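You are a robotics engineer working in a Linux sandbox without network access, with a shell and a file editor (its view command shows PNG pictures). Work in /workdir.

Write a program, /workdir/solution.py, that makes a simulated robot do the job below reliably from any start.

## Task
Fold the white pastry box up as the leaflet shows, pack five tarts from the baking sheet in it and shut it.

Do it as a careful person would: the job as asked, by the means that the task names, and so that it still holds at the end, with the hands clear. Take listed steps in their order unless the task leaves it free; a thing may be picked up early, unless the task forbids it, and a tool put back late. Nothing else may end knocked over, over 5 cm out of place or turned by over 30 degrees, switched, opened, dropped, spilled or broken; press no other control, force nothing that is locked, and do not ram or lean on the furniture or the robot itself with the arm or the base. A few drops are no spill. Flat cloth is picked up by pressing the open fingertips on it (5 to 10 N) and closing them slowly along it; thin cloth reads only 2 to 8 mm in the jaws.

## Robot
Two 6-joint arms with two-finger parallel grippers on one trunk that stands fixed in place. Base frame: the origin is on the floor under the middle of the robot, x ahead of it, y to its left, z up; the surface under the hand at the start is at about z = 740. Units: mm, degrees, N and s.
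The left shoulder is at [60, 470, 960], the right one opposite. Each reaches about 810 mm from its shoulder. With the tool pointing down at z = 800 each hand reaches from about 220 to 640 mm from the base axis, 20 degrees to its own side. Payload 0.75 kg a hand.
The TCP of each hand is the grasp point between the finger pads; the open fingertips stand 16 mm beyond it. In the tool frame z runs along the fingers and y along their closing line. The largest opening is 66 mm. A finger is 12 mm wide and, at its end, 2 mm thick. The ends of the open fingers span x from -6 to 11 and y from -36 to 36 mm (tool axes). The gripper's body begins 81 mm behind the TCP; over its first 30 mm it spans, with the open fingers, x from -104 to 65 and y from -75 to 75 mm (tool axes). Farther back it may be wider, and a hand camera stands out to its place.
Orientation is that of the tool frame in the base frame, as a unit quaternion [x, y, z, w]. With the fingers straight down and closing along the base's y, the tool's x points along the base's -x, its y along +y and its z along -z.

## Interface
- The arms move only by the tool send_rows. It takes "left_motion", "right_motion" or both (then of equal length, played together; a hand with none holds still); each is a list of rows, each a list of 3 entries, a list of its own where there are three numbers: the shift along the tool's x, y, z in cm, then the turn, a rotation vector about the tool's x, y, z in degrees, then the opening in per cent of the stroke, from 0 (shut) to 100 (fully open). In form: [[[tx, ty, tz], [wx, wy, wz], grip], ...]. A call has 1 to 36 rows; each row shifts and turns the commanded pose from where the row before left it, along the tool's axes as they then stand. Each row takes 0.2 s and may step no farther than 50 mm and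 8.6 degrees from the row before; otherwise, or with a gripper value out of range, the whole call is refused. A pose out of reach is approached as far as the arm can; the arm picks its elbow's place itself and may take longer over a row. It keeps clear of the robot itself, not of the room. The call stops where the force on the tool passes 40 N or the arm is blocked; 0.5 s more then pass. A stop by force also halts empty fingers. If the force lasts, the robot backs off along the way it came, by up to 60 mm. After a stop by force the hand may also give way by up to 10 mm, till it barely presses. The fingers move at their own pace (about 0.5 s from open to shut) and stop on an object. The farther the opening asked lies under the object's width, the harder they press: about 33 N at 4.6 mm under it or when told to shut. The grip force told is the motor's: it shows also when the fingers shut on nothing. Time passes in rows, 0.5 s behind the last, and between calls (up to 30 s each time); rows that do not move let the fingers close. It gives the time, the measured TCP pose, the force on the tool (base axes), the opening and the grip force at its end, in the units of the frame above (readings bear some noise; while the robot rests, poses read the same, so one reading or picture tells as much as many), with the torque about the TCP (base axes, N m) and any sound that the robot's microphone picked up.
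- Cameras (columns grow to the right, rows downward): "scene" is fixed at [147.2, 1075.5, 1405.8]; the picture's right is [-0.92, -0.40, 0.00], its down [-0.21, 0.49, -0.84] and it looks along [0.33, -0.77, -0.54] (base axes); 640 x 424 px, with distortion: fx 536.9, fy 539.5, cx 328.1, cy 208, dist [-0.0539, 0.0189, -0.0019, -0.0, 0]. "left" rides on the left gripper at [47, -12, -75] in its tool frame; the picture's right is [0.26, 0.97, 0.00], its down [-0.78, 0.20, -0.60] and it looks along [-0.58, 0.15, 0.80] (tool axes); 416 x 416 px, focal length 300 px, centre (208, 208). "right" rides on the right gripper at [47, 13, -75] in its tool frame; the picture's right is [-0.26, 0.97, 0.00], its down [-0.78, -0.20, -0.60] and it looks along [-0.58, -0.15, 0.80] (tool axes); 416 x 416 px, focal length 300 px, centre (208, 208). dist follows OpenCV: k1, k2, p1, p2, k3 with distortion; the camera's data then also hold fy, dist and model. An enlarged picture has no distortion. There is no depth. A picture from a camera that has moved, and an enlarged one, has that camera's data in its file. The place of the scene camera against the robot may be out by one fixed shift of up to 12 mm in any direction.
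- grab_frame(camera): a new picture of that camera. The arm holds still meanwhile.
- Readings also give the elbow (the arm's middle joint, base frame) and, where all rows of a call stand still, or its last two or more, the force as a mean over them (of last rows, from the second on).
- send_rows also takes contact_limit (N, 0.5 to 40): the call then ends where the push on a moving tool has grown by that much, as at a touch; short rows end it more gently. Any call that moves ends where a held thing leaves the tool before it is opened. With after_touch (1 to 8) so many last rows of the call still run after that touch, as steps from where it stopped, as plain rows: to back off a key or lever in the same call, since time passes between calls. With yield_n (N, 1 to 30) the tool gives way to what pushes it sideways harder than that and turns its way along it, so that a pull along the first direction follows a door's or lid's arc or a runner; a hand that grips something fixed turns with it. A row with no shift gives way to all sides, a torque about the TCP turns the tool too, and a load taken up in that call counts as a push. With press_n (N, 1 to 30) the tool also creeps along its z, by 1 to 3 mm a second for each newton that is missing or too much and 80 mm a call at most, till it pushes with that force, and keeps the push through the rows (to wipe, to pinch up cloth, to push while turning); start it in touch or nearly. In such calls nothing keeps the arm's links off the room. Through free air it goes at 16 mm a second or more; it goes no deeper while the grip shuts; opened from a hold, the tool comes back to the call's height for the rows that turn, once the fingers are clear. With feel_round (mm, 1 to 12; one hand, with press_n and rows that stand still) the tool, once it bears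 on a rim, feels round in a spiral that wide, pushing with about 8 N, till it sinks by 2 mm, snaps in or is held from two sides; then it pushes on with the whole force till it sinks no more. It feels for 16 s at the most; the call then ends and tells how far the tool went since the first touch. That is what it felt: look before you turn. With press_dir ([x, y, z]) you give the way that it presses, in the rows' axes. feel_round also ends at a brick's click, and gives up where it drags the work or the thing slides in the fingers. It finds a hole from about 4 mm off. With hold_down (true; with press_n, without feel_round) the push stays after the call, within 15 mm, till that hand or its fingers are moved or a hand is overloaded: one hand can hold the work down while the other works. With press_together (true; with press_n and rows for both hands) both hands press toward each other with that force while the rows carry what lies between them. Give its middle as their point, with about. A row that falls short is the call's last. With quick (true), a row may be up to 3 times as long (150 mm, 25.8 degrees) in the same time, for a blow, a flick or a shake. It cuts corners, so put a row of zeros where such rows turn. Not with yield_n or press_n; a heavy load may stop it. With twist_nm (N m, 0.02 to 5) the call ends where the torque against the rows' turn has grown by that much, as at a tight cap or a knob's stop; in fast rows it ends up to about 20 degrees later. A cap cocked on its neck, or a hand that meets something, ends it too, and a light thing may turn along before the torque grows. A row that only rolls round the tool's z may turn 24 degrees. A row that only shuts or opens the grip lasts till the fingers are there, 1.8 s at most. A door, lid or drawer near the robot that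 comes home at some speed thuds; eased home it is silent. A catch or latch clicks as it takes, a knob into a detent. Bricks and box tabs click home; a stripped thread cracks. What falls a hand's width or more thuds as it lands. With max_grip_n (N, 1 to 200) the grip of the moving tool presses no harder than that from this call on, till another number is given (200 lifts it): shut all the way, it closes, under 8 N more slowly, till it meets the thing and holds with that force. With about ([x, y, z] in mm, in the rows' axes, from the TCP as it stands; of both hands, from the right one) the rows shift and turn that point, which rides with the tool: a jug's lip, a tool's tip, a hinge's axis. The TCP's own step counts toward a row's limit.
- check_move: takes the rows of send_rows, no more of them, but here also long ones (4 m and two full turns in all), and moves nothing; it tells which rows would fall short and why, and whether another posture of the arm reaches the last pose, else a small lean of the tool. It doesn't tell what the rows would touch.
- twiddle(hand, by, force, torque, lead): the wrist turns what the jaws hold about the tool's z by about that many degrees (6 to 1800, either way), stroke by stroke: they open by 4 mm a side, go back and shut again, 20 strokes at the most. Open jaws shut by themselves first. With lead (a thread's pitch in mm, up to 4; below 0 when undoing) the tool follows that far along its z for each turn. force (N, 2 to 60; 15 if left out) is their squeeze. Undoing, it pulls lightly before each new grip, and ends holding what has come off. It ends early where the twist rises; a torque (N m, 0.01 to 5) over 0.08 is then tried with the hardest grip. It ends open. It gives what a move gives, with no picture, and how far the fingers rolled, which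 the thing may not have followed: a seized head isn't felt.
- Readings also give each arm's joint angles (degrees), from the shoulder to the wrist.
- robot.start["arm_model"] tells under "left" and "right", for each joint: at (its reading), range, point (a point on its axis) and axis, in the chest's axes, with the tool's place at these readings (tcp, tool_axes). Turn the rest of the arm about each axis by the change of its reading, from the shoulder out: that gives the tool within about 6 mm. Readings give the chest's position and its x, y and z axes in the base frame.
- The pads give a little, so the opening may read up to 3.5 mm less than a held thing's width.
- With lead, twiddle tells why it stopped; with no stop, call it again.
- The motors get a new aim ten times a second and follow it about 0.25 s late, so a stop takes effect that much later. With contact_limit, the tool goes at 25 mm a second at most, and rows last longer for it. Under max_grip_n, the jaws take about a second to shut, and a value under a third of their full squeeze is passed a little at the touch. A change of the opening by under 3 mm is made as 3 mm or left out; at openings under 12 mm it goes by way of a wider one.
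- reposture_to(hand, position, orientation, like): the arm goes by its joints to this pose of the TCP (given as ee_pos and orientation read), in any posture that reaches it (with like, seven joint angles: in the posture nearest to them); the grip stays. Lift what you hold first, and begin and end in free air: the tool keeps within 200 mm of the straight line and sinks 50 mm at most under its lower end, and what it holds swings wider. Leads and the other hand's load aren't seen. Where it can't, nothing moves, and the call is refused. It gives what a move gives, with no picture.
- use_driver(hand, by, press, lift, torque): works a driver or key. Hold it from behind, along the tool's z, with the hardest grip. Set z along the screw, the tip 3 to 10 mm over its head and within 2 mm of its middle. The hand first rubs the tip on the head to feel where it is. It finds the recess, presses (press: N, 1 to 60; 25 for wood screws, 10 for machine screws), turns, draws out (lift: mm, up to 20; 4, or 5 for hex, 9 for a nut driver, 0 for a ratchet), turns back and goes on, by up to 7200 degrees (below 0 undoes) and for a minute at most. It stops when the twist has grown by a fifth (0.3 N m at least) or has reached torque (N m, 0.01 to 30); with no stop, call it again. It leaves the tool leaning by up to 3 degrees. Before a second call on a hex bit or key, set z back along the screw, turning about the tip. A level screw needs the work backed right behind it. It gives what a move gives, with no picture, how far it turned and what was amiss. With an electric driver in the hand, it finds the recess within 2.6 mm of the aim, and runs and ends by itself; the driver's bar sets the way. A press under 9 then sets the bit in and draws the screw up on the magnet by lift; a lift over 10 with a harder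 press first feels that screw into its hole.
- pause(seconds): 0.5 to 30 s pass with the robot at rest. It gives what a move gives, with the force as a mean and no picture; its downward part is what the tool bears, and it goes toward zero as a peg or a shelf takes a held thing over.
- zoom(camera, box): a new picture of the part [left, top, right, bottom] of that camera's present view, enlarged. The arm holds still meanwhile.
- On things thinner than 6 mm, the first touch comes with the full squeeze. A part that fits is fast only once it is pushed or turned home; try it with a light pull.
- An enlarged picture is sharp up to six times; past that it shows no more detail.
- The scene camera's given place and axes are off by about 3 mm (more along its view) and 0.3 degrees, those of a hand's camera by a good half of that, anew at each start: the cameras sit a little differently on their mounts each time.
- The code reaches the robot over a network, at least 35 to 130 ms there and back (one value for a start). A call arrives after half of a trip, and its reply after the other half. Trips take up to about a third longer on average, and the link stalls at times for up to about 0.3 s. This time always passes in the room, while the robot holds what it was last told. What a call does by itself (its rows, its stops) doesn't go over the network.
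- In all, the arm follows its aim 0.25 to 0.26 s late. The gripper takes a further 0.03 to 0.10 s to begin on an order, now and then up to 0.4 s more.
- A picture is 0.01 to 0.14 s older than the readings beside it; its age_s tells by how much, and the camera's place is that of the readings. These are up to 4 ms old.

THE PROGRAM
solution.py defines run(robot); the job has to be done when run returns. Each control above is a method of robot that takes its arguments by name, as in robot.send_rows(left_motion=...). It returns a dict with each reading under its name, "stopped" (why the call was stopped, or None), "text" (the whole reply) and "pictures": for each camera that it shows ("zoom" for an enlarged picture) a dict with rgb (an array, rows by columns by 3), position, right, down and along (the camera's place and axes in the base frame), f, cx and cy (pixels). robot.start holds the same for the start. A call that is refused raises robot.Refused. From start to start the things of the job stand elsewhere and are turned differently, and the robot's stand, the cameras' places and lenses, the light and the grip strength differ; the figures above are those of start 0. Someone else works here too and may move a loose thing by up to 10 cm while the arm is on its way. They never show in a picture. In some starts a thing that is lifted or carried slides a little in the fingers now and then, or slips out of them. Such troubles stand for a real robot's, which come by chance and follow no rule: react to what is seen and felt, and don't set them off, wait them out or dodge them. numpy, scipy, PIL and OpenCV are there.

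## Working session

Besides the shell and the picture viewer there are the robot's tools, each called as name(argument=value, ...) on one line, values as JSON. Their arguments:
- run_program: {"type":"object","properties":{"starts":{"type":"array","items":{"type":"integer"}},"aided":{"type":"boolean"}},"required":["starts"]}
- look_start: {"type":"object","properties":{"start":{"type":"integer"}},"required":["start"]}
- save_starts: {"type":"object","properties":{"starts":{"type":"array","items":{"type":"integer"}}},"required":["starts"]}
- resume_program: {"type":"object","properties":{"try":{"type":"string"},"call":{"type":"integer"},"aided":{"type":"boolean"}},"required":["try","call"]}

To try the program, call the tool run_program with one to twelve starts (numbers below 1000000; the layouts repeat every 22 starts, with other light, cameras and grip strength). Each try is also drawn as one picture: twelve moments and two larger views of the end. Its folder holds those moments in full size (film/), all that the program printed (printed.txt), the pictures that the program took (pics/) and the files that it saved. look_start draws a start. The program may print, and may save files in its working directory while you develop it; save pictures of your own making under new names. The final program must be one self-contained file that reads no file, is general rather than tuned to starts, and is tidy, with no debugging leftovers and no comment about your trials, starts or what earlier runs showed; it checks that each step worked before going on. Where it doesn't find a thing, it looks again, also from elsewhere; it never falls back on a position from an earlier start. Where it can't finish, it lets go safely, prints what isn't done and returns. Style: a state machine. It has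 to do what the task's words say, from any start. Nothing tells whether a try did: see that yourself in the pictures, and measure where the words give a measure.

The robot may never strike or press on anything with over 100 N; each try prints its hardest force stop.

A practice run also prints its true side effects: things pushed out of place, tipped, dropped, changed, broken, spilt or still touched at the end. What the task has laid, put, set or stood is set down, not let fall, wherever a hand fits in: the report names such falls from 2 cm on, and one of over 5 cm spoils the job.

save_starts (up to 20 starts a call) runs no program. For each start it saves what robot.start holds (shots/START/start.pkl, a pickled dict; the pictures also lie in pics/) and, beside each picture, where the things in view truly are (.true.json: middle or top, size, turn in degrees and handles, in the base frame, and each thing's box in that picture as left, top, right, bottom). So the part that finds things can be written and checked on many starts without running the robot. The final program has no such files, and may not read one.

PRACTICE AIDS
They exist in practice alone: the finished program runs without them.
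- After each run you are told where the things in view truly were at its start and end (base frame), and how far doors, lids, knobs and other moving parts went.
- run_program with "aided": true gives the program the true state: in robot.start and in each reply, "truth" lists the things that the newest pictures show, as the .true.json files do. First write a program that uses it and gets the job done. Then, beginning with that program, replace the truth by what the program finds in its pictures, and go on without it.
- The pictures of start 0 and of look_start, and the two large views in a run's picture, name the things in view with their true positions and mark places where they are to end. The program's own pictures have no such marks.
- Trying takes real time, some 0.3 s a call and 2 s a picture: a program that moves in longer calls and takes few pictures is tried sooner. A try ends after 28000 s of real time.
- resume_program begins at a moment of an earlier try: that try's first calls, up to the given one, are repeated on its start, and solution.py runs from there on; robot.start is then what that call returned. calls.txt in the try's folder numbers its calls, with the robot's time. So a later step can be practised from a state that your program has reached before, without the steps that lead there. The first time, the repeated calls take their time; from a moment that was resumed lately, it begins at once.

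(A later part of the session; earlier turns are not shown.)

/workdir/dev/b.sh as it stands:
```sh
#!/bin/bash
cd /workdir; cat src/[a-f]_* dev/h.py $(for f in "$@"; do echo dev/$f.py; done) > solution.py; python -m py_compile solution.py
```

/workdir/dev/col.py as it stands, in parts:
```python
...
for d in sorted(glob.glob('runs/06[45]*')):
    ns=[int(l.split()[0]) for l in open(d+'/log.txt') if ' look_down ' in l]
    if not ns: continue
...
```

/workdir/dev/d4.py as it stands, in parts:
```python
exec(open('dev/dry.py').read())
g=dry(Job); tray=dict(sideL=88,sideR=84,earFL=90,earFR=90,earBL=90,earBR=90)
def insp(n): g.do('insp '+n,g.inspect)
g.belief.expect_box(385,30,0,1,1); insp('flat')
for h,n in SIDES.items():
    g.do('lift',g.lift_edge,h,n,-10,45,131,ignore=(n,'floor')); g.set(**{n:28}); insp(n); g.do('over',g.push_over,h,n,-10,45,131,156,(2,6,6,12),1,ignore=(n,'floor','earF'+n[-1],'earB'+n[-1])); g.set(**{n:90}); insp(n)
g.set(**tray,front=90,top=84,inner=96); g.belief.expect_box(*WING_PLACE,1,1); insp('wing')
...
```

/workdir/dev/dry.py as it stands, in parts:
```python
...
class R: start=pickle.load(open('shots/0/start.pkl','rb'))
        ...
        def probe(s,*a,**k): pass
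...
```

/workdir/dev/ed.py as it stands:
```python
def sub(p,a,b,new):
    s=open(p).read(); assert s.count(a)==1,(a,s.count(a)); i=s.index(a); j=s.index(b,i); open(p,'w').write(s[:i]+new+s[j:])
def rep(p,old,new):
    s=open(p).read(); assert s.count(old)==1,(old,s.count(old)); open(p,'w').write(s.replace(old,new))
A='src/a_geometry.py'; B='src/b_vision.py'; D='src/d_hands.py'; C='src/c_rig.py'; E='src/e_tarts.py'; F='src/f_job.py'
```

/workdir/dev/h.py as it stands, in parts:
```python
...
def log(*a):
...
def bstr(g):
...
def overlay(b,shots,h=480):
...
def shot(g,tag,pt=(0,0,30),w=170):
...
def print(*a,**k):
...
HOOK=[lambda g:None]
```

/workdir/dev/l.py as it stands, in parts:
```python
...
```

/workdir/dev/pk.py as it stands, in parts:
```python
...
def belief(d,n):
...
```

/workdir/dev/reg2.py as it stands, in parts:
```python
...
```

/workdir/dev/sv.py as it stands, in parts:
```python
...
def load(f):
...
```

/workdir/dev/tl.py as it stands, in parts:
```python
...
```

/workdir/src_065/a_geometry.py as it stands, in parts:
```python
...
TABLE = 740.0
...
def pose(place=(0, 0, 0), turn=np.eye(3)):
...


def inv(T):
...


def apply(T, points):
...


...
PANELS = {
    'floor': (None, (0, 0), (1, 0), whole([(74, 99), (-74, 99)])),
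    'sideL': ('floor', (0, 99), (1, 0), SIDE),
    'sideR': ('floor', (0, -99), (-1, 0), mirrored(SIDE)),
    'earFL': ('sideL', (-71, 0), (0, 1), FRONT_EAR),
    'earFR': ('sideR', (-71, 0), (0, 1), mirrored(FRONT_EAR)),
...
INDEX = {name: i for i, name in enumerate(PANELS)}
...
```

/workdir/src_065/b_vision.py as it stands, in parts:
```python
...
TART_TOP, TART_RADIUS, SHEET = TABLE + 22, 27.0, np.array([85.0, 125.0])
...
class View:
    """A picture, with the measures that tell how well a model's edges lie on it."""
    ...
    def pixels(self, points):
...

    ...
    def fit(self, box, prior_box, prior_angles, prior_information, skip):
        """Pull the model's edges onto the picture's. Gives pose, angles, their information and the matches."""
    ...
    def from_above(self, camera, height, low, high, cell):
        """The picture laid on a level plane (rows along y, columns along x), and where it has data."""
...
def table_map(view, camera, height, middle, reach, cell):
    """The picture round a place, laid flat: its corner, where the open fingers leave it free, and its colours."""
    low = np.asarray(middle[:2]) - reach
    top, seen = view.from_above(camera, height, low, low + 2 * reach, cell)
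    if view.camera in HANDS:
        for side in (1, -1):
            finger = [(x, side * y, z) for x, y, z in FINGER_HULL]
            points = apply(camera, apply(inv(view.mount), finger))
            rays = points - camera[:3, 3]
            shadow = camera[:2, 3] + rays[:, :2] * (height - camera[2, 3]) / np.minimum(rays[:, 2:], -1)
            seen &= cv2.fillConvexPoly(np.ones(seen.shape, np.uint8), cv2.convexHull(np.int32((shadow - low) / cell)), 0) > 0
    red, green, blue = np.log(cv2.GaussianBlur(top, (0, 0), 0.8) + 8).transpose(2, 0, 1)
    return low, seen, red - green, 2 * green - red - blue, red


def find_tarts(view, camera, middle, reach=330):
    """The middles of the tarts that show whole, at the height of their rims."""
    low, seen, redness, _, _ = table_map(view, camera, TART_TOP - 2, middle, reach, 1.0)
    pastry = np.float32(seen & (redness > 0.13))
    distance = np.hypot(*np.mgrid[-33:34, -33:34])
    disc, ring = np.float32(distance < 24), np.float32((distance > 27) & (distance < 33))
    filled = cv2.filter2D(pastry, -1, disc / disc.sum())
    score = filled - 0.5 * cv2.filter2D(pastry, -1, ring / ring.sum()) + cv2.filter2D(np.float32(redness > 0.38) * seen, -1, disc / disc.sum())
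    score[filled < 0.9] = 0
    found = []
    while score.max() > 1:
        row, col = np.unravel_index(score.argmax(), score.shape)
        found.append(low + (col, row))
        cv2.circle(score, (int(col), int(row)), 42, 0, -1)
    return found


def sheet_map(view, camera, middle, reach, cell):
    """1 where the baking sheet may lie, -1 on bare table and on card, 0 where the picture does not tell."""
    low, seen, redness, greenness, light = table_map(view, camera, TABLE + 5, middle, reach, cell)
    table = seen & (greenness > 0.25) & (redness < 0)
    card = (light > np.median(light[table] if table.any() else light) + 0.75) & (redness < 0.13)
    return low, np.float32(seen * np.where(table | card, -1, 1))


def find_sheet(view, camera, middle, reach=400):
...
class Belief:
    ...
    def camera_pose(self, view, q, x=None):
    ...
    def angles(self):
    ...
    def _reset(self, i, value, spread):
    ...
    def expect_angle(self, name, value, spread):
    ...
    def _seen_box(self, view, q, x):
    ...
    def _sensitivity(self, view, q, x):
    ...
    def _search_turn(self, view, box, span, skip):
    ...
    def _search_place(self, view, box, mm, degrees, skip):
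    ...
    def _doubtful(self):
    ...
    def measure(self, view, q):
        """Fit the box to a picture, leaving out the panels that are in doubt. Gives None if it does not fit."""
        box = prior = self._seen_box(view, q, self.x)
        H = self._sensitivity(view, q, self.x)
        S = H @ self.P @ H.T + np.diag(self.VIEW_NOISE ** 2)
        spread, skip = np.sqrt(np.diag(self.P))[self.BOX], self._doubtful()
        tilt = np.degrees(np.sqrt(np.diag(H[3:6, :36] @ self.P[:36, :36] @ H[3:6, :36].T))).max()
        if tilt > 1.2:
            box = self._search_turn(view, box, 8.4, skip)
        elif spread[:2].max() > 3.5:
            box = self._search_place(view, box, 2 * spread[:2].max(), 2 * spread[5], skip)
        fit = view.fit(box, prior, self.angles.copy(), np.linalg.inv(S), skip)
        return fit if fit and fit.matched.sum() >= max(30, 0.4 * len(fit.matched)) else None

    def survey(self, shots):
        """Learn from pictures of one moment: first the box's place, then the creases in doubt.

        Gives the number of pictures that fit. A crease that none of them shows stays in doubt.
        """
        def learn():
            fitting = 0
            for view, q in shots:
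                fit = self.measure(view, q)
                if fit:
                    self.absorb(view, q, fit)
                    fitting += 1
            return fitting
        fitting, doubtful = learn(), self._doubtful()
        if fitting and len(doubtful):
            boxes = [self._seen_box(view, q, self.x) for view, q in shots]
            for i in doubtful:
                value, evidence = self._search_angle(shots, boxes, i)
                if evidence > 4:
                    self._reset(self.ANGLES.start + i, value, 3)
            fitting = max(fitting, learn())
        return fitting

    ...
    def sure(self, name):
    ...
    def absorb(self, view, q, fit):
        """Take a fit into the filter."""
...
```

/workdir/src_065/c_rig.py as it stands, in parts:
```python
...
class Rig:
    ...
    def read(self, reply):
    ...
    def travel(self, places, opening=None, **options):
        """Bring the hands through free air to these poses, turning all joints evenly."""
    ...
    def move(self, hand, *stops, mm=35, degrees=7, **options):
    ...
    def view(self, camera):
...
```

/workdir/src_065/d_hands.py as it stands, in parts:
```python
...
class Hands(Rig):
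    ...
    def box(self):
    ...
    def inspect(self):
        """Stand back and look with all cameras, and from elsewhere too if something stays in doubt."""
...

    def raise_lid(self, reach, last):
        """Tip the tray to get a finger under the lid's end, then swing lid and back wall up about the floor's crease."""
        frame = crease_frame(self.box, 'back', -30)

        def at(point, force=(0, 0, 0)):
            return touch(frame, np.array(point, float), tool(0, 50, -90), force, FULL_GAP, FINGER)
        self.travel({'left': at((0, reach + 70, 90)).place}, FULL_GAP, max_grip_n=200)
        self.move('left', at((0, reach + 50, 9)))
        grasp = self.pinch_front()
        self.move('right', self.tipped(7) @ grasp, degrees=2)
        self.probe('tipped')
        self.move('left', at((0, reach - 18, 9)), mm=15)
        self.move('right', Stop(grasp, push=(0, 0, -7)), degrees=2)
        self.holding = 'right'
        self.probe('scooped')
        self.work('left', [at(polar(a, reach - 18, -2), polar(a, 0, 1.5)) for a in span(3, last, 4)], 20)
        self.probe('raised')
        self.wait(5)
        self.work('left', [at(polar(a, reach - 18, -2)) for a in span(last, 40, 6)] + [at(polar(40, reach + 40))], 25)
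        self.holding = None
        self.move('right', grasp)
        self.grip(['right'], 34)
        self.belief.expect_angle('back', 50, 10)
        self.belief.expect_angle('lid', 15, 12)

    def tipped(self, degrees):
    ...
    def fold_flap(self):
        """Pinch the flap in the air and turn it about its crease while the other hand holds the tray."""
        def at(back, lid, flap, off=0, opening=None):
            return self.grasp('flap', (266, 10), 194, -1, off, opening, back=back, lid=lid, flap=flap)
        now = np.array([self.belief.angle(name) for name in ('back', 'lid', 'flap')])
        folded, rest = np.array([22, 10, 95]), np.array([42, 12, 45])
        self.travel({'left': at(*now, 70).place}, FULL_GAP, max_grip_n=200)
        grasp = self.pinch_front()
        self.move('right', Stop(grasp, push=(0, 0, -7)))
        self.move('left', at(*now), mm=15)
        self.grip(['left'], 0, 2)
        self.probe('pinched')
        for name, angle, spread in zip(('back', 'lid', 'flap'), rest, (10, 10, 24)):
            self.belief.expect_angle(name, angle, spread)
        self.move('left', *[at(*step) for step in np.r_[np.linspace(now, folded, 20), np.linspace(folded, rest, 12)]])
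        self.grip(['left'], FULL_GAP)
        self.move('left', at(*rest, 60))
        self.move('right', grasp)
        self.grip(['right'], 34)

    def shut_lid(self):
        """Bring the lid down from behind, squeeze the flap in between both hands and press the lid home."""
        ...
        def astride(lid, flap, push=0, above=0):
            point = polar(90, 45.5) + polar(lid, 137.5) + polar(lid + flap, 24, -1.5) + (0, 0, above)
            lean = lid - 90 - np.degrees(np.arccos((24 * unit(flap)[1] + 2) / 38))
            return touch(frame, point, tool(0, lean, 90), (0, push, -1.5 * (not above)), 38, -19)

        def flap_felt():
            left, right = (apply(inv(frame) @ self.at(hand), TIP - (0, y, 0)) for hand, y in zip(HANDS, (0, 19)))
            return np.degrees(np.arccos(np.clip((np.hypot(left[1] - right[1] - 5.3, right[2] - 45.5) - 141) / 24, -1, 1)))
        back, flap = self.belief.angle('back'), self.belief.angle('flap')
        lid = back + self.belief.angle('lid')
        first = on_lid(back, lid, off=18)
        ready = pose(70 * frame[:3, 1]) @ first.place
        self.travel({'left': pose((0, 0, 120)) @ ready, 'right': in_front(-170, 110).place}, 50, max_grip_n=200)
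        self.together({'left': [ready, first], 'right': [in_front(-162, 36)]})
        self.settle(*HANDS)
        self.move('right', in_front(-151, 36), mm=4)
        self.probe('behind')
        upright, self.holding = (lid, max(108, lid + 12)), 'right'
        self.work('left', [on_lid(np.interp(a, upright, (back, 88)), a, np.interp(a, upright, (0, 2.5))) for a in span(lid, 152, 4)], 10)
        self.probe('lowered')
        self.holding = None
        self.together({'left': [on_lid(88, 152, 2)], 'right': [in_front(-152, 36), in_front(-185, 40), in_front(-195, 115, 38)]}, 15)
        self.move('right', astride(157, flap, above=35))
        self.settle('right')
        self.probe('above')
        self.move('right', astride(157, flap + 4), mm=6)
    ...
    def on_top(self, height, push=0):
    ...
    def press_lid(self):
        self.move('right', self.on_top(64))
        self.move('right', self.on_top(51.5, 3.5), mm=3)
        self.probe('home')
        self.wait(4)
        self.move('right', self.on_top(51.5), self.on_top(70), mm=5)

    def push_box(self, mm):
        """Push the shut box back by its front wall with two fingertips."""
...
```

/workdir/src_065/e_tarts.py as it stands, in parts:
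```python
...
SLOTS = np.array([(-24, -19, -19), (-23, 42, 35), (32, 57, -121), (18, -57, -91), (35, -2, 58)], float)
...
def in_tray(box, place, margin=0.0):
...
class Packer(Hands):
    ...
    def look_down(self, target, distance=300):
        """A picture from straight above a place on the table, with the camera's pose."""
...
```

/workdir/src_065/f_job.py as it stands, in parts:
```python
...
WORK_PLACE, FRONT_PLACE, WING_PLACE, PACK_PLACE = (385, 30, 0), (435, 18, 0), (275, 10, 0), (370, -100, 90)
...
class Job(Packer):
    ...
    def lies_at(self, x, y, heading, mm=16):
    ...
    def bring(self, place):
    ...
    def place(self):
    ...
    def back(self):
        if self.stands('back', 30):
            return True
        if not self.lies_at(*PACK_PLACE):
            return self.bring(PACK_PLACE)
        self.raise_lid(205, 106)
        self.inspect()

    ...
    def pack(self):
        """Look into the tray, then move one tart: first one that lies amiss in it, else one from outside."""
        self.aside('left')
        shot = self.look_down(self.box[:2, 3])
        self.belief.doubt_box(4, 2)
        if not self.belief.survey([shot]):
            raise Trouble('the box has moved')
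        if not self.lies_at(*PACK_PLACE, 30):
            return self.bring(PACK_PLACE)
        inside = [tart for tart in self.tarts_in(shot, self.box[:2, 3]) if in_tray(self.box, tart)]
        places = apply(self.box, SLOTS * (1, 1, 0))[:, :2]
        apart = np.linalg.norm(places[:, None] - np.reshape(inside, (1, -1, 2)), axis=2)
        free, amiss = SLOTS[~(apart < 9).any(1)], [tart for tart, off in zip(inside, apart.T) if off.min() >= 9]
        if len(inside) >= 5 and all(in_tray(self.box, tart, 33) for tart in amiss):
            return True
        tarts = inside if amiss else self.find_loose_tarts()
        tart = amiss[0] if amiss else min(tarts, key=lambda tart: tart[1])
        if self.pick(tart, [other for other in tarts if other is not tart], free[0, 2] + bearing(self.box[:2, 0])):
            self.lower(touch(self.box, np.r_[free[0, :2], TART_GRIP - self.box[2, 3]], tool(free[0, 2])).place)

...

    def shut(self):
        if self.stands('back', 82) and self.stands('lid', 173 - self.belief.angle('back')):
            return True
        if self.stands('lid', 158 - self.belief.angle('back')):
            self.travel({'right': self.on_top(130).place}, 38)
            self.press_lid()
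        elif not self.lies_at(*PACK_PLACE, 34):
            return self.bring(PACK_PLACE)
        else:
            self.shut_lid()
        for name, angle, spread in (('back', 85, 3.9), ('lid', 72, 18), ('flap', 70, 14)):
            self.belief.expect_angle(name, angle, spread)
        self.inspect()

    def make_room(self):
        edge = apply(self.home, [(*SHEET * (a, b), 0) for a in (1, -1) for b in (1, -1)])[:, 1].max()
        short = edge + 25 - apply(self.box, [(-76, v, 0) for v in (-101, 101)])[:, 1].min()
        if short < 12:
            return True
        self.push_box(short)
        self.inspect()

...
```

```bash
cd /workdir; sed -i 's/^sub(/rep(/' /tmp/e1.py; python /tmp/e1.py; time python dev/reg2.py 065 | cut -c10- | paste - - - -
```

```text
multiprocessing.pool.RemoteTraceback: 
"""
Traceback (most recent call last):
  File "/workdir/dev/reg2.py", line 9, in one
    t=time.time(); n=b.survey(shots); tr=lambda n: known.get('white pastry box '+TN[n],{}).get('now',0)
                     ~~~~~~~~^^^^^^^
  File "<string>", line 625, in survey
TypeError: can't multiply sequence by non-int of type 'numpy.bool'
"""

The above exception was the direct cause of the following exception:

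Traceback (most recent call last):
  File "/workdir/dev/reg2.py", line 16, in <module>
    for r in Pool(2).imap(one,fs):
             ~~~~~~~~~~~~^^^^^^^^
TypeError: can't multiply sequence by non-int of type 'numpy.bool'

real	0m2.560s
user	0m3.175s
sys	0m0.948s
```

```bash
cd /workdir; python - <<'E'
exec(open('dev/ed.py').read())
sub(B,"            for i in doubtful:","            fitting = max(",'''            for chain in CHAINS:
                creases = [INDEX[name] for name in chain if not self.sure(name)]
                values, evidence = self._search_angles(shots, boxes, creases) if creases else ((), 0)
                for i, value in zip(creases, values if evidence > 4 else ()):
                    self._reset(self.ANGLES.start + i, value, 3)
''')
rep(B,"TABLE_TINT =","# the creases, in the order and the groups in which their angles are searched for\nCHAINS = [(name,) for name in list(PANELS)[1:10]] + [('back', 'lid'), ('flap',), ('wingL',), ('wingR',)]\nTABLE_TINT =")
rep(B,"""        fitting, doubtful = learn(), self._doubtful()
        if fitting and len(doubtful):""","""        fitting = learn()
        if fitting and len(self._doubtful()):""")
E
time python dev/reg2.py 065 | cut -c10- | paste - - - -
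```

```text
0#063 3/3 44(44) 5(6) 2(-0) 12s	0#065 3/3 44(31) 4(18) 46(97) 13s	0#105 3/3 88(85) 52(72?) 30(70?) 2s	0#106 5/6 51(89) 52(72?) 30(70?) 4s
0#116 3/3 88(84) 53(72?) 24(70?) 2s	0#117 6/6 52(87) 53(72?) 24(70?) 4s	10#062 3/3 44(32) 7(23) 2(-0) 12s	10#063 6/6 44(44) 7(8) 2(-0) 25s
12#063 3/3 44(44) 7(7) 2(-0) 12s	12#065 3/3 44(42) 6(7) 45(39) 14s	12#104 3/3 87(85) 90(91) 88(45) 2s	13#069 3/3 -0(44) 7(8) 1(-0) 13s
13#071 3/3 -0(43) 7(8) 45(45) 14s	13#109 3/3 87(84) 92(108) 88(69) 2s	13#110 6/6 87(84) 92(109) 88(58) 3s	16#070 3/3 44(45) 8(7) 2(-0) 13s
16#072 3/3 44(45) 8(6) 45(46) 15s	16#110 3/3 87(89) 92(91) 87(47) 2s	17#056 3/3 -1(43) 6(7) 1(-0) 12s	17#058 3/3 -1(43) 6(8) 45(38) 13s
17#060 3/3 -1(38) 6(14) 46(34) 13s	17#098 3/3 87(83) 93(111) 87(70?) 2s	17#099 3/6 87(83) 93(110) 87(70?) 3s	17#100 3/3 87(83) 93(110) 87(69) 2s
2#061 3/3 44(42) 6(9) 2(-0) 13s	2#063 3/3 44(41) 5(9) 45(38) 14s	4#066 3/3 44(43) 6(7) 2(-0) 13s	4#068 3/3 44(43) 6(6) 45(45) 13s
5#062 3/3 44(44) 7(7) 2(-0) 12s	5#064 3/3 44(43) 6(6) 45(41) 13s	5#103 3/3 87(86) 93(94) 87(42) 2s	6#065 3/3 44(44) 7(8) 2(-0) 14s
6#067 3/3 44(43) 7(7) 46(46) 15s	6#105 3/3 87(86) 91(92) 88(48) 2s	8#054 2/3 44(38) 7(16) 1(-0) 12s	8#056 3/3 44(39) 7(15) 44(31) 14s
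8#095 3/3 87(88) 92(91) 87(49) 2s	9#065 3/3 44(44) 7(7) 2(-0) 14s	9#067 3/3 44(42) 6(9) 46(37) 14s	9#106 3/3 87(88) 90(89) 89(52) 2s
real	3m19.421s
user	6m26.532s
sys	0m5.523s
```

```bash
cd /workdir; cat > /tmp/t.py <<'E'
import sys; sys.path.insert(0,'dev')
from sv import *
b,shots,known=load('runs/065_start0/survey065.pkl')
for v,q in shots:
    f=b.measure(v,q); b.absorb(v,q,f)
boxes=[b._seen_box(v,q,b.x) for v,q in shots]
b.x[b.ANGLES][10:13]=44,4.5,46
for a in range(0,125,7):
    an=b.angles.copy(); an[12]=a; print(a,[round(float(v.evidence(bx,an,12,[])),1) for (v,_),bx in zip(shots,boxes)],end='; ')
print()
for bk,l in ((44,4.5),(31,18),(39,8),(44,2),(44,7)):
    an=b.angles.copy(); an[10:12]=bk,l; print(bk,l,[round(float(v.evidence(bx,an,10,[12])),1) for (v,_),bx in zip(shots,boxes)])
cv2.imwrite('dev/v.png',overlay(b,shots,420))
E
python /tmp/t.py
```

```text
0 [-11.5, -3.5, -1.3]; 7 [-15.4, -3.4, -0.3]; 14 [-13.5, -3.7, 1.3]; 21 [-0.1, -4.2, 30.2]; 28 [-4.3, -4.3, -1.2]; 35 [-4.1, -4.5, -5.5]; 42 [-3.8, -4.8, -6.6]; 49 [-2.8, -4.2, -7.6]; 56 [1.8, -4.3, 3.3]; 63 [0.0, -4.3, 11.1]; 70 [0.0, -4.4, 11.6]; 77 [-3.4, -4.8, 10.0]; 84 [-3.4, -5.4, 1.4]; 91 [-3.4, -6.1, -10.8]; 98 [-3.4, -7.0, -10.9]; 105 [-3.4, 0.0, -10.2]; 112 [-3.4, 0.0, -9.0]; 119 [-4.0, -11.2, 11.4]; 
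44 4.5 [-34.5, 13.9, -3.6]
31 18 [43.7, 26.5, -0.9]
39 8 [38.3, 26.3, -7.6]
44 2 [-8.5, 22.2, -1.1]
44 7 [-37.0, -16.6, -4.6]
```

View /workdir/dev/v.png

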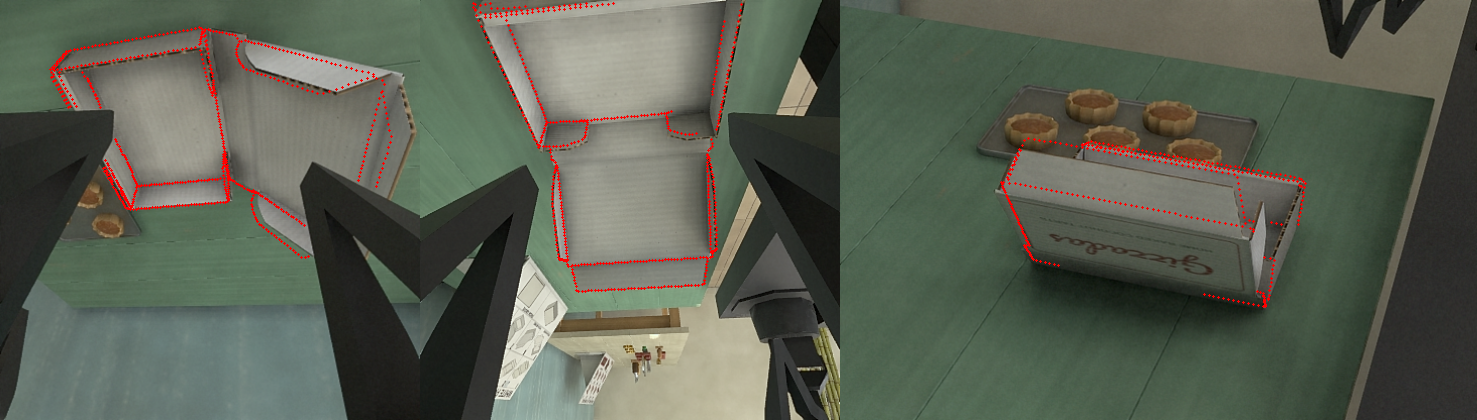

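```bash
cd /workdir; python - <<'E'
exec(open('dev/ed.py').read())
sub(B,"        box = prior = self._seen_box(view, q, self.x)","    def survey(",'''        prior, H = self._seen_box(view, q, self.x), self._sensitivity(view, q, self.x)
        S = H @ self.P @ H.T + np.diag(self.VIEW_NOISE ** 2)
        spread, skip = np.sqrt(np.diag(self.P))[self.BOX], self._doubtful()
        tilt = np.degrees(np.sqrt(np.diag(H[3:6, :36] @ self.P[:36, :36] @ H[3:6, :36].T))).max()
        guesses = [prior]
        if tilt > 1.2:
            guesses = [self._search_turn(view, prior, 8.4, skip)]
        elif spread[:2].max() > 3.5:
            guesses.append(self._search_place(view, prior, 2 * spread[:2].max(), 2 * spread[5], skip))
        fits = [view.fit(box, prior, self.angles.copy(), np.linalg.inv(S), skip) for box in guesses]
        return max((fit for fit in fits if fit and fit.matched.sum() >= max(30, 0.4 * len(fit.matched))),
                   key=lambda fit: fit.matched.sum(), default=None)

''')
E
cat > /tmp/t.py <<'E'
import sys; sys.path.insert(0,'dev')
from sv import *
for f in ('0/survey063','0/survey065','10/survey062','8/survey054','8/survey056','17/survey060','9/survey067'):
    b,shots,known=load(f'runs/065_start{f}.pkl'); c=known['white pastry box']
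    print(f,b.x[b.BOX][[0,1,5]],c['centre'][:2],end=': ')
    for v,q in shots:
        o=[]
        for du in (-6,0,6):
            x=b.x.copy(); x[37]+=du
            H=b._sensitivity(v,q,b.x); S=H@b.P@H.T+np.diag(b.VIEW_NOISE**2)
            ft=v.fit(b._seen_box(v,q,x),b._seen_box(v,q,b.x),b.angles.copy(),np.linalg.inv(S),b._doubtful())
            o.append(f"{(b.camera_pose(v,q)@ft.box)[1,3]:.0f}:{ft.matched.sum()}/{len(ft.matched)}")
        print(v.camera,*o,end=' ')
    for v,q in shots:
        ft=b.measure(v,q)
        if ft: b.absorb(v,q,ft)
        print(b.x[37].round(),end=' ')
    print()
E
python /tmp/t.py
```

```text
0/survey063 [ 372. -102.   90.] [371.0, -99.0]: left -103:241/387 -103:240/387 -103:236/387 right -108:97/217 -102:171/277 -102:170/277 scene -105:22/38 -101:32/41 -101:32/41 -103.0 -103.0 -102.0 
0/survey065 [ 370. -105.   90.] [373.0, -100.0]: left -104:248/385 -104:249/385 -104:247/385 right -109:102/232 -103:169/284 -103:169/284 scene -108:30/51 -103:44/54 -103:44/54 -104.0 -103.0 -103.0 
10/survey062 [371. -99.  90.] [367.0, -96.0]: left -106:204/352 -98:254/359 -98:254/359 right -105:116/200 -98:159/258 -98:158/258 scene -98:124/132 -98:124/132 -98:124/132 -98.0 -98.0 -98.0 
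8/survey054 [ 370. -101.   91.] [370.0, -98.0]: left -100:194/352 -100:194/352 -100:193/352 right -107:95/230 -100:192/286 -100:193/286 scene -100:85/91 -100:84/91 -100:85/91 -100.0 -100.0 -100.0 
8/survey056 [ 370. -105.   90.] [370.0, -102.0]: left -104:210/371 -103:209/371 -104:209/371 right -104:195/286 -104:197/289 -104:196/289 scene -111:95/153 -104:143/152 -104:143/152 -104.0 -104.0 -104.0 
17/survey060 [372. -99.  89.] [372.0, -99.0]: left -98:232/342 -98:233/342 -98:232/342 right -103:102/178 -97:170/234 -97:171/234 scene -106:182/315 -97:297/318 -97:297/318 -98.0 -97.0 -97.0 
9/survey067 [ 372. -105.   89.] [372.0, -108.0]: left -109:184/365 -106:225/356 -106:223/356 right -105:171/210 -106:171/210 -106:171/210 scene -110:105/252 -105:193/251 -105:193/251 -106.0 -106.0 -106.0 
```

```bash
cd /workdir; python - <<'E'
exec(open('dev/ed.py').read())
rep(B,"            guesses.append(self._search_place(view, prior, 2 * spread[:2].max(), 2 * spread[5], skip))","""            guesses += [prior @ pose((5, 0, 0)), self._search_place(view, prior, 2 * spread[:2].max(), 2 * spread[5], skip)]""")
E
sed -i "s/^    pr=b.angles.*/    if b.angle('lid')>60: b.expect_angle('back',85,10)/" dev/reg2.py; time python dev/reg2.py 065 | cut -c10- | paste - - - -
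```

```text
0#063 3/3 44(45) 5(5) 2(-0) 13s	0#065 3/3 44(38) 4(11) 46(34) 14s	0#105 3/3 88(53) 52(50) 30(30) 13s	0#106 6/6 51(53) 52(49) 30(31) 26s
0#116 3/3 88(53) 53(51) 24(24) 13s	0#117 6/6 52(53) 53(51) 24(25) 26s	10#062 3/3 44(44) 7(8) 2(-0) 13s	10#063 6/6 44(44) 7(8) 2(-0) 25s
12#063 3/3 44(44) 7(7) 2(-0) 13s	12#065 3/3 44(42) 6(7) 45(39) 14s	12#104 3/3 87(86) 90(91) 88(50) 14s	13#069 3/3 -0(44) 7(8) 1(-0) 13s
13#071 3/3 -0(43) 7(8) 45(45) 13s	13#109 3/3 87(98) 92(95) 88(81) 14s	13#110 6/6 87(84) 92(109) 88(72) 4s	16#070 3/3 44(45) 8(7) 2(-0) 14s
16#072 3/3 44(45) 8(6) 45(46) 14s	16#110 3/3 87(86) 92(92) 87(40) 13s	17#056 3/3 -1(43) 6(7) 1(-0) 12s	17#058 3/3 -1(43) 6(8) 45(38) 14s
17#060 3/3 -1(38) 6(14) 46(34) 14s	17#098 3/3 87(85) 93(103) 87(70?) 13s	17#099 6/6 87(85?) 93(111) 87(70?) 4s	17#100 3/3 87(83) 93(110) 87(70) 2s
2#061 3/3 44(42) 6(9) 2(-0) 12s	2#063 3/3 44(41) 5(9) 45(38) 13s	4#066 3/3 44(43) 6(7) 2(-0) 13s	4#068 3/3 44(43) 6(6) 45(45) 14s
5#062 3/3 44(44) 7(7) 2(-0) 13s	5#064 3/3 44(43) 6(6) 45(41) 14s	5#103 3/3 87(87) 93(93) 87(43) 15s	6#065 3/3 44(44) 7(8) 2(-0) 13s
6#067 3/3 44(43) 7(7) 46(46) 13s	6#105 3/3 87(86) 91(92) 88(48) 13s	8#054 3/3 44(46) 7(5) 1(-0) 14s	8#056 3/3 44(39) 7(15) 44(31) 15s
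8#095 3/3 87(91) 92(87) 87(54) 12s	9#065 3/3 44(44) 7(7) 2(-0) 12s	9#067 3/3 44(43) 6(8) 46(38) 13s	9#106 3/3 87(86) 90(91) 89(55) 14s
real	4m40.107s
user	9m5.436s
sys	0m5.499s
```

```bash
cd /workdir; python - <<'E'
exec(open('dev/ed.py').read())
rep(B,"""        trials = np.tile(""","""        values = values[values.sum(1) < 186]
        trials = np.tile(""")
rep(B,"""np.diag(self.P)[self.ANGLES])).sum(1), 6)""","""np.diag(self.P)[self.ANGLES])).sum(1),
                              6 * len(creases) ** 2)""")
rep(B,"""    top, seen = view.from_above(camera, height, low, low + 2 * reach, cell)
    if view""","""    top, seen = view.from_above(camera, height, low, low + 2 * reach, cell)
    top[~seen] = 0
    if view""")
sub(B,"def find_tarts(","def sheet_map(",'''def find_tarts(view, camera, middle, reach=330):
    """The middles of the tarts that show for the most part, at the height of their rims."""
    def share(mask, area):
        return cv2.filter2D(np.float32(mask), -1, np.float32(area) / area.sum())
    low, seen, redness, _, _ = table_map(view, camera, TART_TOP - 2, middle, reach, 1.0)
    pastry, distance = redness > 0.13, np.hypot(*np.mgrid[-33:34, -33:34])
    disc, ring = distance < 24, (distance > 27) & (distance < 33)
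    bare = share(seen & ~pastry, disc)
    score = share(pastry, disc) + share(redness > 0.36, disc) - 0.5 * share(pastry, ring) - 2 * bare
    score[bare > 0.1] = 0
    found = []
    while score.max() > 0.9:
        row, col = np.unravel_index(score.argmax(), score.shape)
        found.append(low + (col, row))
        cv2.circle(score, (int(col), int(row)), 42, 0, -1)
    return found


def pastry_near(view, camera, place):
    """Whether anything like a tart shows where one would lie at this place."""
    _, _, redness, _, _ = table_map(view, camera, TART_TOP - 2, place, 15, 1.0)
    return (redness > 0.25).mean() > 0.15


''')
E
cat > dev/ft.py <<'E'
import sys,json; sys.path.insert(0,'dev')
from sv import *
from multiprocessing import Pool
src=open('src/b_vision.py').read(); a=src.index('def find_tarts'); exec(src[a:src.index('def pastry_near')].replace('> 0.9:','> 0.4:').replace('low + (col, row)','(*(low + (col, row)),score.max())'))
def one(f):
    j=json.load(open(f[:-3]+'json')); j['rgb']=cv2.imread(f)[...,::-1].copy(); v=View('right',j,M)
    c=v.told; mid=c[:2,3]+c[:2,2]*(TABLE-c[2,3])/c[2,2]*.6
    return f,[(*v.pixels(apply(inv(c),(x,y,760))).round(),round(float(s),2)) for x,y,s in find_tarts(v,c,mid,250)]
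M=load('runs/065_start0/survey065.pkl')[0].mounts['right']
fs=[]
for d in sorted(glob.glob('runs/065*')):
    L=[l.split() for l in open(d+'/log.txt') if l.startswith('STATE')]; a=[int(l[2]) for l in L if l[1]=='pack']
    if a: fs+=[f for f in sorted(glob.glob(d+'/pics/*_right.png')) if a[0]<=int(f.split('/')[-1][:3])<=a[0]+(110 if d[-2:] in('t2','t4') else 165)]
R=Pool(2).map(one,fs); S=np.array([t[2] for f,T in R for t in T]); print(len(fs),np.histogram(S,np.arange(.4,2,.1))[0])
low=[(t[2],f,t) for f,T in R for t in T if .75<t[2]<1.25]; low.sort(); low=low[::max(1,len(low)//40)][:40]; ims=[]
for s,f,t in low:
    im=cv2.imread(f); cv2.circle(im,(int(t[0]),int(t[1])),3,(0,255,255),-1); im=cv2.getRectSubPix(im,(200,200),(float(t[0]),float(t[1]))); im=cv2.resize(im,(130,130)); cv2.putText(im,str(s),(3,14),0,.5,(255,255,255)); ims.append(im)
ims+=[ims[0]*0]*(40-len(ims)); cv2.imwrite('dev/v.png',np.vstack([np.hstack(ims[i:i+10]) for i in range(0,40,10)]))
E
python dev/ft.py
```

```text
179 [  7  22  21  16  11  20  12  13  11  11  31 103 235  24   0]
```

View /workdir/dev/v.png

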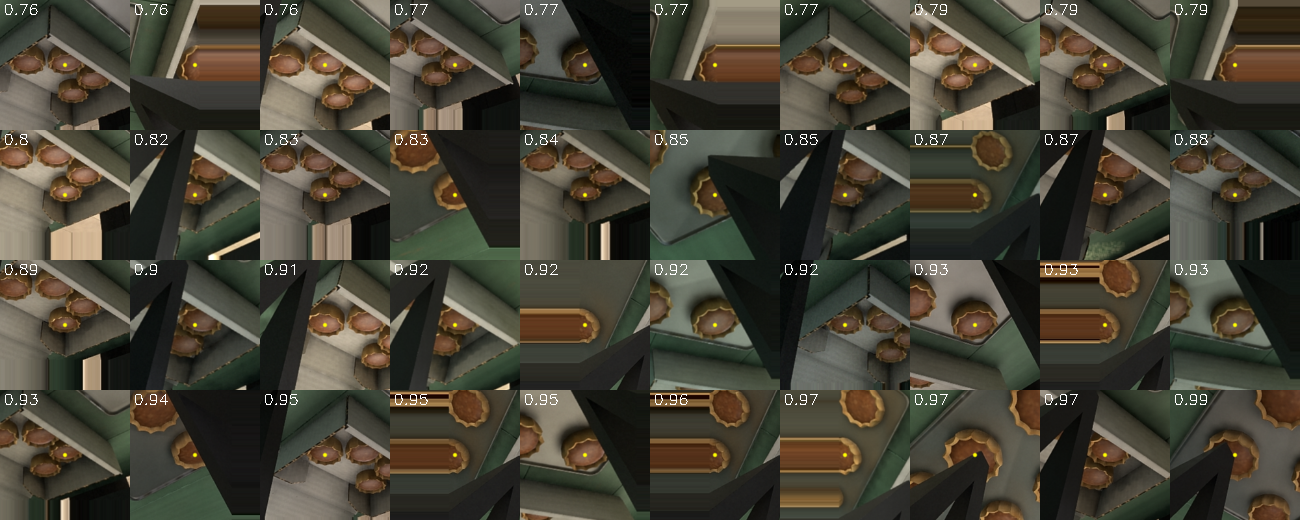

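```bash
cd /workdir; python dev/l.py 065_start9 place 200; python dev/tl.py 065_start9 44 60 l | head -30;  python dev/l.py 065_start13 put_back 200; python dev/l.py 065_start6 put_back 200;  python dev/pk.py 065 | tail -30
```

```text
## 065_start9
 >> 49 ['stopped in row 6 (left hand): the force on the tool passed its limit at 40 N (the readings are from after the stop); the commanded pose is now the measured one']
PRINT While sliding the blank between the hands: a move was stopped: stopped in row 6 (left hand): the force on the tool passed its limit at 40 N (the readings are from after the stop); the commanded 
M49 [247 225 2][252,225,2] 
 >> 64 ['stopped in row 5 (left hand): the force on the tool passed its limit at 40 N (the readings are from after the stop); the commanded pose is now the measured one']
PRINT While sliding the blank between the hands: a move was stopped: stopped in row 5 (left hand): the force on the tool passed its limit at 40 N (the readings are from after the stop); the commanded 
M64 [262 204 2][266,202,2] 
 21 dragged [array([-1., -2., -0])] [388,32,7] l:[-1 -2.3 -0.4] F[-7 7 9] g0
M87 [386 34 8][387,32,7] 
 23 dragged [array([1., -7., -0]), array([-0., 6., -0])] [390,25,2] l:[-0.2 -6.6 0.4] F[-11 12 13] g0 r:[0.6 5.6 1] F[10 9 2] g0
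 24 dragged [array([-4., -3., -0]), array([-1., 3., -0])] [392,26,1] l:[-4.6 -9.1 0.4] F[-7 9 13] g0 r:[-0.4 9.1 1.3] F[-8 -16 19] g0
 25 dragged [array([-5., -2., -0]), array([-2., 3., -0])] [392,26,1] l:[-9.8 -10.8 0.3] F[-3 8 10] g0 r:[-1.5 12.2 1.3] F[-8 -17 19] g0
M106 [389 29 1][391,27,1] 

45 l at [299. 271. 220.] goal- [-1. -1. -6.] aim- [ 3. -3.  5.] ff [0. 0. 0.] F [ 1. -1. -1.] 
46 l at [277. 228. 102.] goal- [ 0. -2. -1.] aim- [ 0. -2. -1.] ff [0. 0. 0.] F [ 2. -1.  4.] 
47 l at [276. 226.  17.] goal- [ 1.  0. -1.] aim- [ 2. -1. -1.] ff [0. 0. 0.] F [ 1. -1.  4.] 
48 l at [276. 226.   4.] goal- [2. 0. 0.] aim- [-2.  3. -4.] ff [ 0.  0. -9.] F [ 2. -3. 13.] 
49 l at [290. 209.   4.] goal- [ 125. -178.   -0.] aim- [ 125. -181.   -3.] ff [ 2. -2. -9.] F [ 4. -5.  0.] STOP
50 l at [290. 210.   4.] goal- [-0. -1. -0.] aim- [ 3. -5.  5.] ff [0. 0. 0.] F [ 4. -3.  1.] 
51 l at [289. 212. 107.] goal- [ 2. -3.  2.] aim- [ 6. -9. 13.] ff [0. 0. 0.] F [ 0. -0. -7.] 
53 l at [289. 212. 113.] goal- [ 1. -3.  2.] aim- [ 5. -9. 13.] ff [0. 0. 0.] F [ 0.  0. -6.] 
54 l at [130. 235. 182.] goal- [ 1. -0.  3.] aim- [1. 0. 5.] ff [0. 0. 0.] F [ 2. -7. -0.] 
55 l at [129. 236. 181.] goal- [ 1. -1.  4.] aim- [ 2. -0.  6.] ff [0. 0. 0.] F [ 1. -8.  0.] 
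56 l at [129. 236. 181.] goal- [-0. -0.  0.] aim- [ 1. -1.  4.] ff [0. 0. 0.] F [ 1. -8.  1.] 
60 l at [130. 237. 181.] goal- [-0. -1.  0.] aim- [ 1. -1.  4.] ff [0. 0. 0.] F [ 1. -7.  0.] 
## 065_start13
 112 look_down [466 -299] 
 113 rim [386,108,88] r:[-0.3 -0.2 -0.1] F[-1 0 1] g3
 >> 717 ['stopped in row 3 (right hand): the held thing left the tool; the commanded pose is now the measured one']
PRINT While putting the baking sheet back: a move was stopped: stopped in row 3 (right hand): the held thing left the tool; the commanded pose is now the measured one
M717 [381 107 88][386,108,88] 
 115 look_down [498 -144] 
 116 look_down [465 -300] 
 117 rim [386,108,88] r:[1.3 -2.2 3.2] F[-2 -1 5] g3
 118 slid [386,108,88] r:[1.6 -0.8 0.9] F[-8 -10 2] g3
M742 [381 107 88][386,108,88] 
 119 look_down [498 -144] 
END 1112.2 box[381 107 88][386,108,88] sideL=90 sideR=91 earFL=90 earFR=90 earBL=89 earBR=89 front=89 top=87 inner=92 back=87 lid=92(seen 109) flap=88(seen 58) wingL=90 wingR=90 sheet[500.0, -147.0],-


## 065_start6
 107 look_down [466 -296] 
 108 rim [378,205,89] flap=88 r:[0.4 -0.3 1.4] F[0 0 7] g3
 109 slid [378,205,89] r:[2.7 0.3 -0.4] F[-8 -10 1] g3
M724 [380 201 89][378,205,89] 
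 110 look_down [477 -172] 
 111 rim [378,205,89] r:[0.7 -0.6 2.6] F[1 2 7] g2
 112 slid [378,205,89] r:[1.7 0 1.1] F[-9 -9 2] g3
M740 [380 201 89][378,205,89] 
 113 look_down [488 -46] 
END 1120.2 box[380 201 89][378,205,89] sideL=90 sideR=90 earFL=90 earFR=90 earBL=89 earBR=89 front=89 top=88 inner=91 back=87 lid=90 flap=88(seen 126) wingL=90 wingR=90 sheet[489.0, -44.0],-133.0


sideR 4 150 [ 7.  -3.5] 9.0 [-5.2  1.1] [-2.5  0.1] None
sideR 5 127 [5.9 0.3] 13.0 [-2.  3.] [-1.5  0.2] 29
sideR 6 138 [ 6.1 -3.3] 8.0 [-3.9  1.1] [-2.4 -0.2] 9
sideR 8 106 [ 4.8 -1.2] 12.0 [-3.1 -0.5] [-1.8 -0.2] 29
sideR 9 159 [ 7.3 -2.8] 10.0 [-2.  -1.6] [-0.9  0.3] 28
wingL 0 340 [ 5.  -1.4] 12.0 [-4.2  1.7] [-2.   0.1] None
wingL 10 344 [ 5.6 -1.7] 8.0 [-1.8  1.2] [-1.6 -0.2] 31
wingL 12 318 [ 5.3 -2.1] 9.0 [-3.   1.6] [-1.3  0. ] 19
wingL 13 367 [ 6.8 -4. ] 8.0 [-2.5  0.6] [-1.8  0.2] 31
wingL 16 379 [ 3.9 -3.3] 8.0 [-2.3  0.8] [-2.1 -0.4] 32
wingL 17 332 [ 4.3 -1.5] 7.0 [-4.3  3. ] [-1.9 -0.1] 29
wingL 2 344 [ 4.7 -1.8] 9.0 [-5.7  2.4] [-2.3 -0. ] 26
wingL 4 375 [ 3.7 -3.3] 8.0 [-4.5  2.2] [-2.3  0. ] None
wingL 5 326 [ 6.8 -2.2] 9.0 [-3.4  0.2] [-2.   0.1] 25
wingL 6 363 [ 4.7 -2.9] 7.0 [-3.   2.5] [-1.4  0.5] None
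wingL 8 310 [5.3 0.5] 13.0 [-0.4  2.1] [-2.  -0.6] 31
wingL 9 356 [ 6.9 -2.2] 7.0 [-5.   4.8] [-3.1 -0.4] 20
wingR 0 382 [ 6.1 -3.4] 6.0 [-3.1  2.8] [-2.3  0.2] None
wingR 0 402 [ 6.4 -3.4] 9.0 [-4.5  1.7] [-2.4 -0. ] None
wingR 10 389 [ 5.1 -2.6] 7.0 [-2.8 -0.1] [-2.9 -0.3] 24
wingR 12 373 [ 4.9 -2.2] 7.0 [-3.7  0.7] [-1.6  0.2] None
wingR 13 408 [ 5.6 -3.1] 9.0 [-4.3  3.1] [-1.8  0.4] 21
wingR 16 424 [ 4.6 -1.5] 6.0 [-5.3  4.3] [-2.1  0. ] 25
wingR 17 371 [ 4.8 -1.5] 9.0 [-3.8  1.2] [-2.3  0.2] 30
wingR 2 384 [ 5.2 -3. ] 9.0 [-4.9  1.1] [-1.3 -0.4] 26
wingR 4 417 [ 5.9 -2.9] 2.0 [-7.2  6. ] [-2.5  0.3] None
wingR 5 368 [6.7 0.1] 12.0 [-3.9  3. ] [-2.2  0.1] 20
wingR 6 422 [ 6.5 -3.4] 5.0 [-4.   1.6] [-1.8  0.2] None
wingR 8 355 [ 6.5 -0.9] 9.0 [-3.   3.2] [-2.7 -0.4] 25
wingR 9 418 [ 4.9 -2.5] 9.0 [-4.3  1.6] [-2.7  0.3] None
```

```bash
cd /workdir; python - <<'E'
exec(open('dev/ed.py').read())
rep(B,"while score.max() > 0.9:","while score.max() > 0.85:")
sub(F,"        free, amiss = SLOTS","        tarts = inside if",'''        amiss = [tart for tart, off in zip(inside, apart.T) if off.min() >= 9]
        free = np.array([slot for slot, place, off in zip(SLOTS, places, apart)
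                         if (off >= 9).all() and (amiss or not pastry_near(shot[0], self.belief.camera_pose(*shot), place))])
        if not len(free) or len(inside) >= 5 and all(in_tray(self.box, tart, 33) for tart in amiss):
            return True
''')
rep(F,"shot = self.look_down(self.box[:2, 3])","shot = self.look_down(self.box[:2, 3], 330)")
sub(F,"    def shut(self):","    def make_room(",'''    def shut(self):
        """The shut lid shows little against the walls, an open one shows plainly."""
        back, lid = self.belief.angle('back'), self.belief.angle('lid')
        if back >= 80 and back + lid >= 173:
            return True
        if back + lid >= 158:
            self.travel({'right': self.on_top(130).place}, 38)
            self.press_lid()
        elif not self.lies_at(*PACK_PLACE, 34):
            return self.bring(PACK_PLACE)
        elif self.belief.sure('lid'):
            self.shut_lid()
        self.inspect()

''')
rep(D,"""        self.probe('scooped')
""","""        self.probe('scooped')
        self.expect_lid(44, 6)
""")
rep(D,"""        self.belief.expect_angle('back', 50, 10)
        self.belief.expect_angle('lid', 15, 12)
""","")
rep(D,"    def raise_lid(self, reach, last):",'''    def expect_lid(self, *angles):
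        for name, angle, spread in zip(('back', 'lid', 'flap'), angles, (4.2, 4.2, 7)):
            self.belief.expect_angle(name, angle, spread)

    def raise_lid(self, reach=205, last=106):''')
rep(F,"self.raise_lid(205, 106)","self.raise_lid()")
rep(D,"""        for name, angle, spread in zip(('back', 'lid', 'flap'), rest, (10, 10, 24)):
            self.belief.expect_angle(name, angle, spread)
""","""        self.expect_lid(44, 6, 45)
""")
rep(D,"back, flap = self.belief.angle('back'), self.belief.angle('flap')","back, flap = self.belief.angle('back'), min(self.belief.angle('flap'), 46)")
rep(D,"""        upright, self.holding = (lid""","""        self.expect_lid(52, 52, 40)
        upright, self.holding = (lid""")
rep(D,"""        self.move('right', self.on_top(51.5), self.on_top(70), mm=5)
""","""        self.move('right', self.on_top(51.5), self.on_top(70), mm=5)
        self.expect_lid(87, 91, 87)
""")
E
cat > dev/e70.py <<'E'
def hook(g):
    g.expect_lid(87,91,87); g.inspect(); log(bstr(g))
HOOK[0]=hook
E
dev/b.sh e70; python dev/d4.py 2>&1 | tail -5
```

```text
insp wingL [28] 
lift [81] hands=32@75b[198 -24 143]l[ -26 -107 -84]r[-11 75 -81] 
insp wingR [27] 
over [89] hands=28@64b[169 -50 108]l[ 7 -90 -58]r[ 18 54 -29] 
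insp wingR [29] 
```

resume_program(try="065_start0", call=690, aided=true)

```text
start 0: the program ran to its end; ended at 1314 s after 157 calls; force stops 0; side effects: tart sheet was pushed out of place; picture: runs/066_start0/film.png
truly, at the start (base frame, mm): white pastry box middle [317.0, 130.0, 741.0], turned -100.0 degrees; tart middle [375.0, -88.0, 753.0], turned -27.0 degrees; white pastry box inside top [319.0, 130.0, 743.0], turned -100.0 degrees; tart middle [314.0, -153.0, 753.0], turned -67.0 degrees; tart middle [299.0, -65.0, 753.0], turned -107.0 degrees; tart middle [452.0, -112.0, 753.0], turned 53.0 degrees; tart middle [390.0, -177.0, 753.0], turned 13.0 degrees; white pastry box back wall middle [413.0, 113.0, 741.0], turned to -0.0 degrees (shut 90.0, open 0.0); white pastry box right side middle [296.0, 10.0, 741.0], turned to 0.0 degrees (shut 90.0, open 0.0); white pastry box right back ear middle [391.0, -6.0, 741.0], turned to 0.0 degrees (shut 90.0, open 0.0); white pastry box front wall middle [222.0, 147.0, 741.0], turned to -0.0 degrees (shut 90.0, open 0.0); white pastry box wall top middle [197.0, 151.0, 741.0], turned to -0.0 degrees (shut 90.0, open 0.0); white pastry box right front ear middle [198.0, 28.0, 741.0], turned to -0.0 degrees (shut 90.0, open 0.0); white pastry box left side middle [339.0, 250.0, 741.0], turned to 0.0 degrees (shut 90.0, open 0.0); white pastry box lid middle [503.0, 97.0, 741.0], turned to -0.0 degrees (shut 90.0, open 0.0); white pastry box left back ear middle [433.0, 233.0, 741.0], turned to 0.0 degrees (shut 90.0, open 0.0)
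truly, at the end (base frame, mm): white pastry box middle [373.0, -99.0, 741.0], turned 3.0 degrees; tart middle [391.0, -130.0, 752.0], turned -37.0 degrees; white pastry box inside top [373.0, -97.0, 743.0], turned 3.0 degrees; tart middle [328.0, -133.0, 752.0], turned 27.0 degrees; tart middle [313.0, -71.0, 752.0], turned -85.0 degrees; tart middle [430.0, -79.0, 752.0], turned -8.0 degrees; tart middle [371.0, -61.0, 752.0], turned 72.0 degrees; white pastry box right lid wing middle [464.0, -30.0, 841.0], turned to 90.1 degrees (shut 90.0, open 0.0); white pastry box right side middle [473.0, -94.0, 764.0], turned to 89.0 degrees (shut 90.0, open 0.0); white pastry box lid flap middle [371.0, -48.0, 923.0], turned to 20.0 degrees (shut 90.0, open 0.0); white pastry box right back ear middle [444.0, -24.0, 764.0], turned to 89.1 degrees (shut 90.0, open 0.0); white pastry box lid middle [369.0, -17.0, 843.0], turned to 55.1 degrees (shut 90.0, open 0.0); white pastry box wall top middle [377.0, -170.0, 787.0], turned to 88.4 degrees (shut 90.0, open 0.0); white pastry box inner wall middle [377.0, -166.0, 765.0], turned to 90.7 degrees (shut 90.0, open 0.0); white pastry box front wall middle [377.0, -173.0, 764.0], turned to 89.3 degrees (shut 90.0, open 0.0); white pastry box back wall middle [369.0, -11.0, 759.0], turned to 51.9 degrees (shut 90.0, open 0.0)
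truly, parts that move: white pastry box back wall turns from 90 (shut) to 0 (open) degrees: -0 at the start, -0.7 to 90.6 on the way, 51.9 at the end; white pastry box right side turns from 90 (shut) to 0 (open) degrees: 0 at the start, 0 to 146.8 on the way, 89 at the end; white pastry box right back ear turns from 90 (shut) to 0 (open) degrees: 0 at the start, -27.9 to 155.4 on the way, 89.1 at the end; white pastry box front wall turns from 90 (shut) to 0 (open) degrees: -0 at the start, -0.6 to 90.8 on the way, 89.3 at the end; white pastry box wall top turns from 90 (shut) to 0 (open) degrees: -0 at the start, -0.1 to 98.4 on the way, 88.4 at the end; white pastry box right front ear turns from 90 (shut) to 0 (open) degrees: -0 at the start, -27.9 to 154.8 on the way, 89.6 at the end; white pastry box left side turns from 90 (shut) to 0 (open) degrees: 0 at the start, 0 to 157.9 on the way, 91.7 at the end; white pastry box lid turns from 90 (shut) to 0 (open) degrees: -0 at the start, -0 to 91.7 on the way, 55.1 at the end
```

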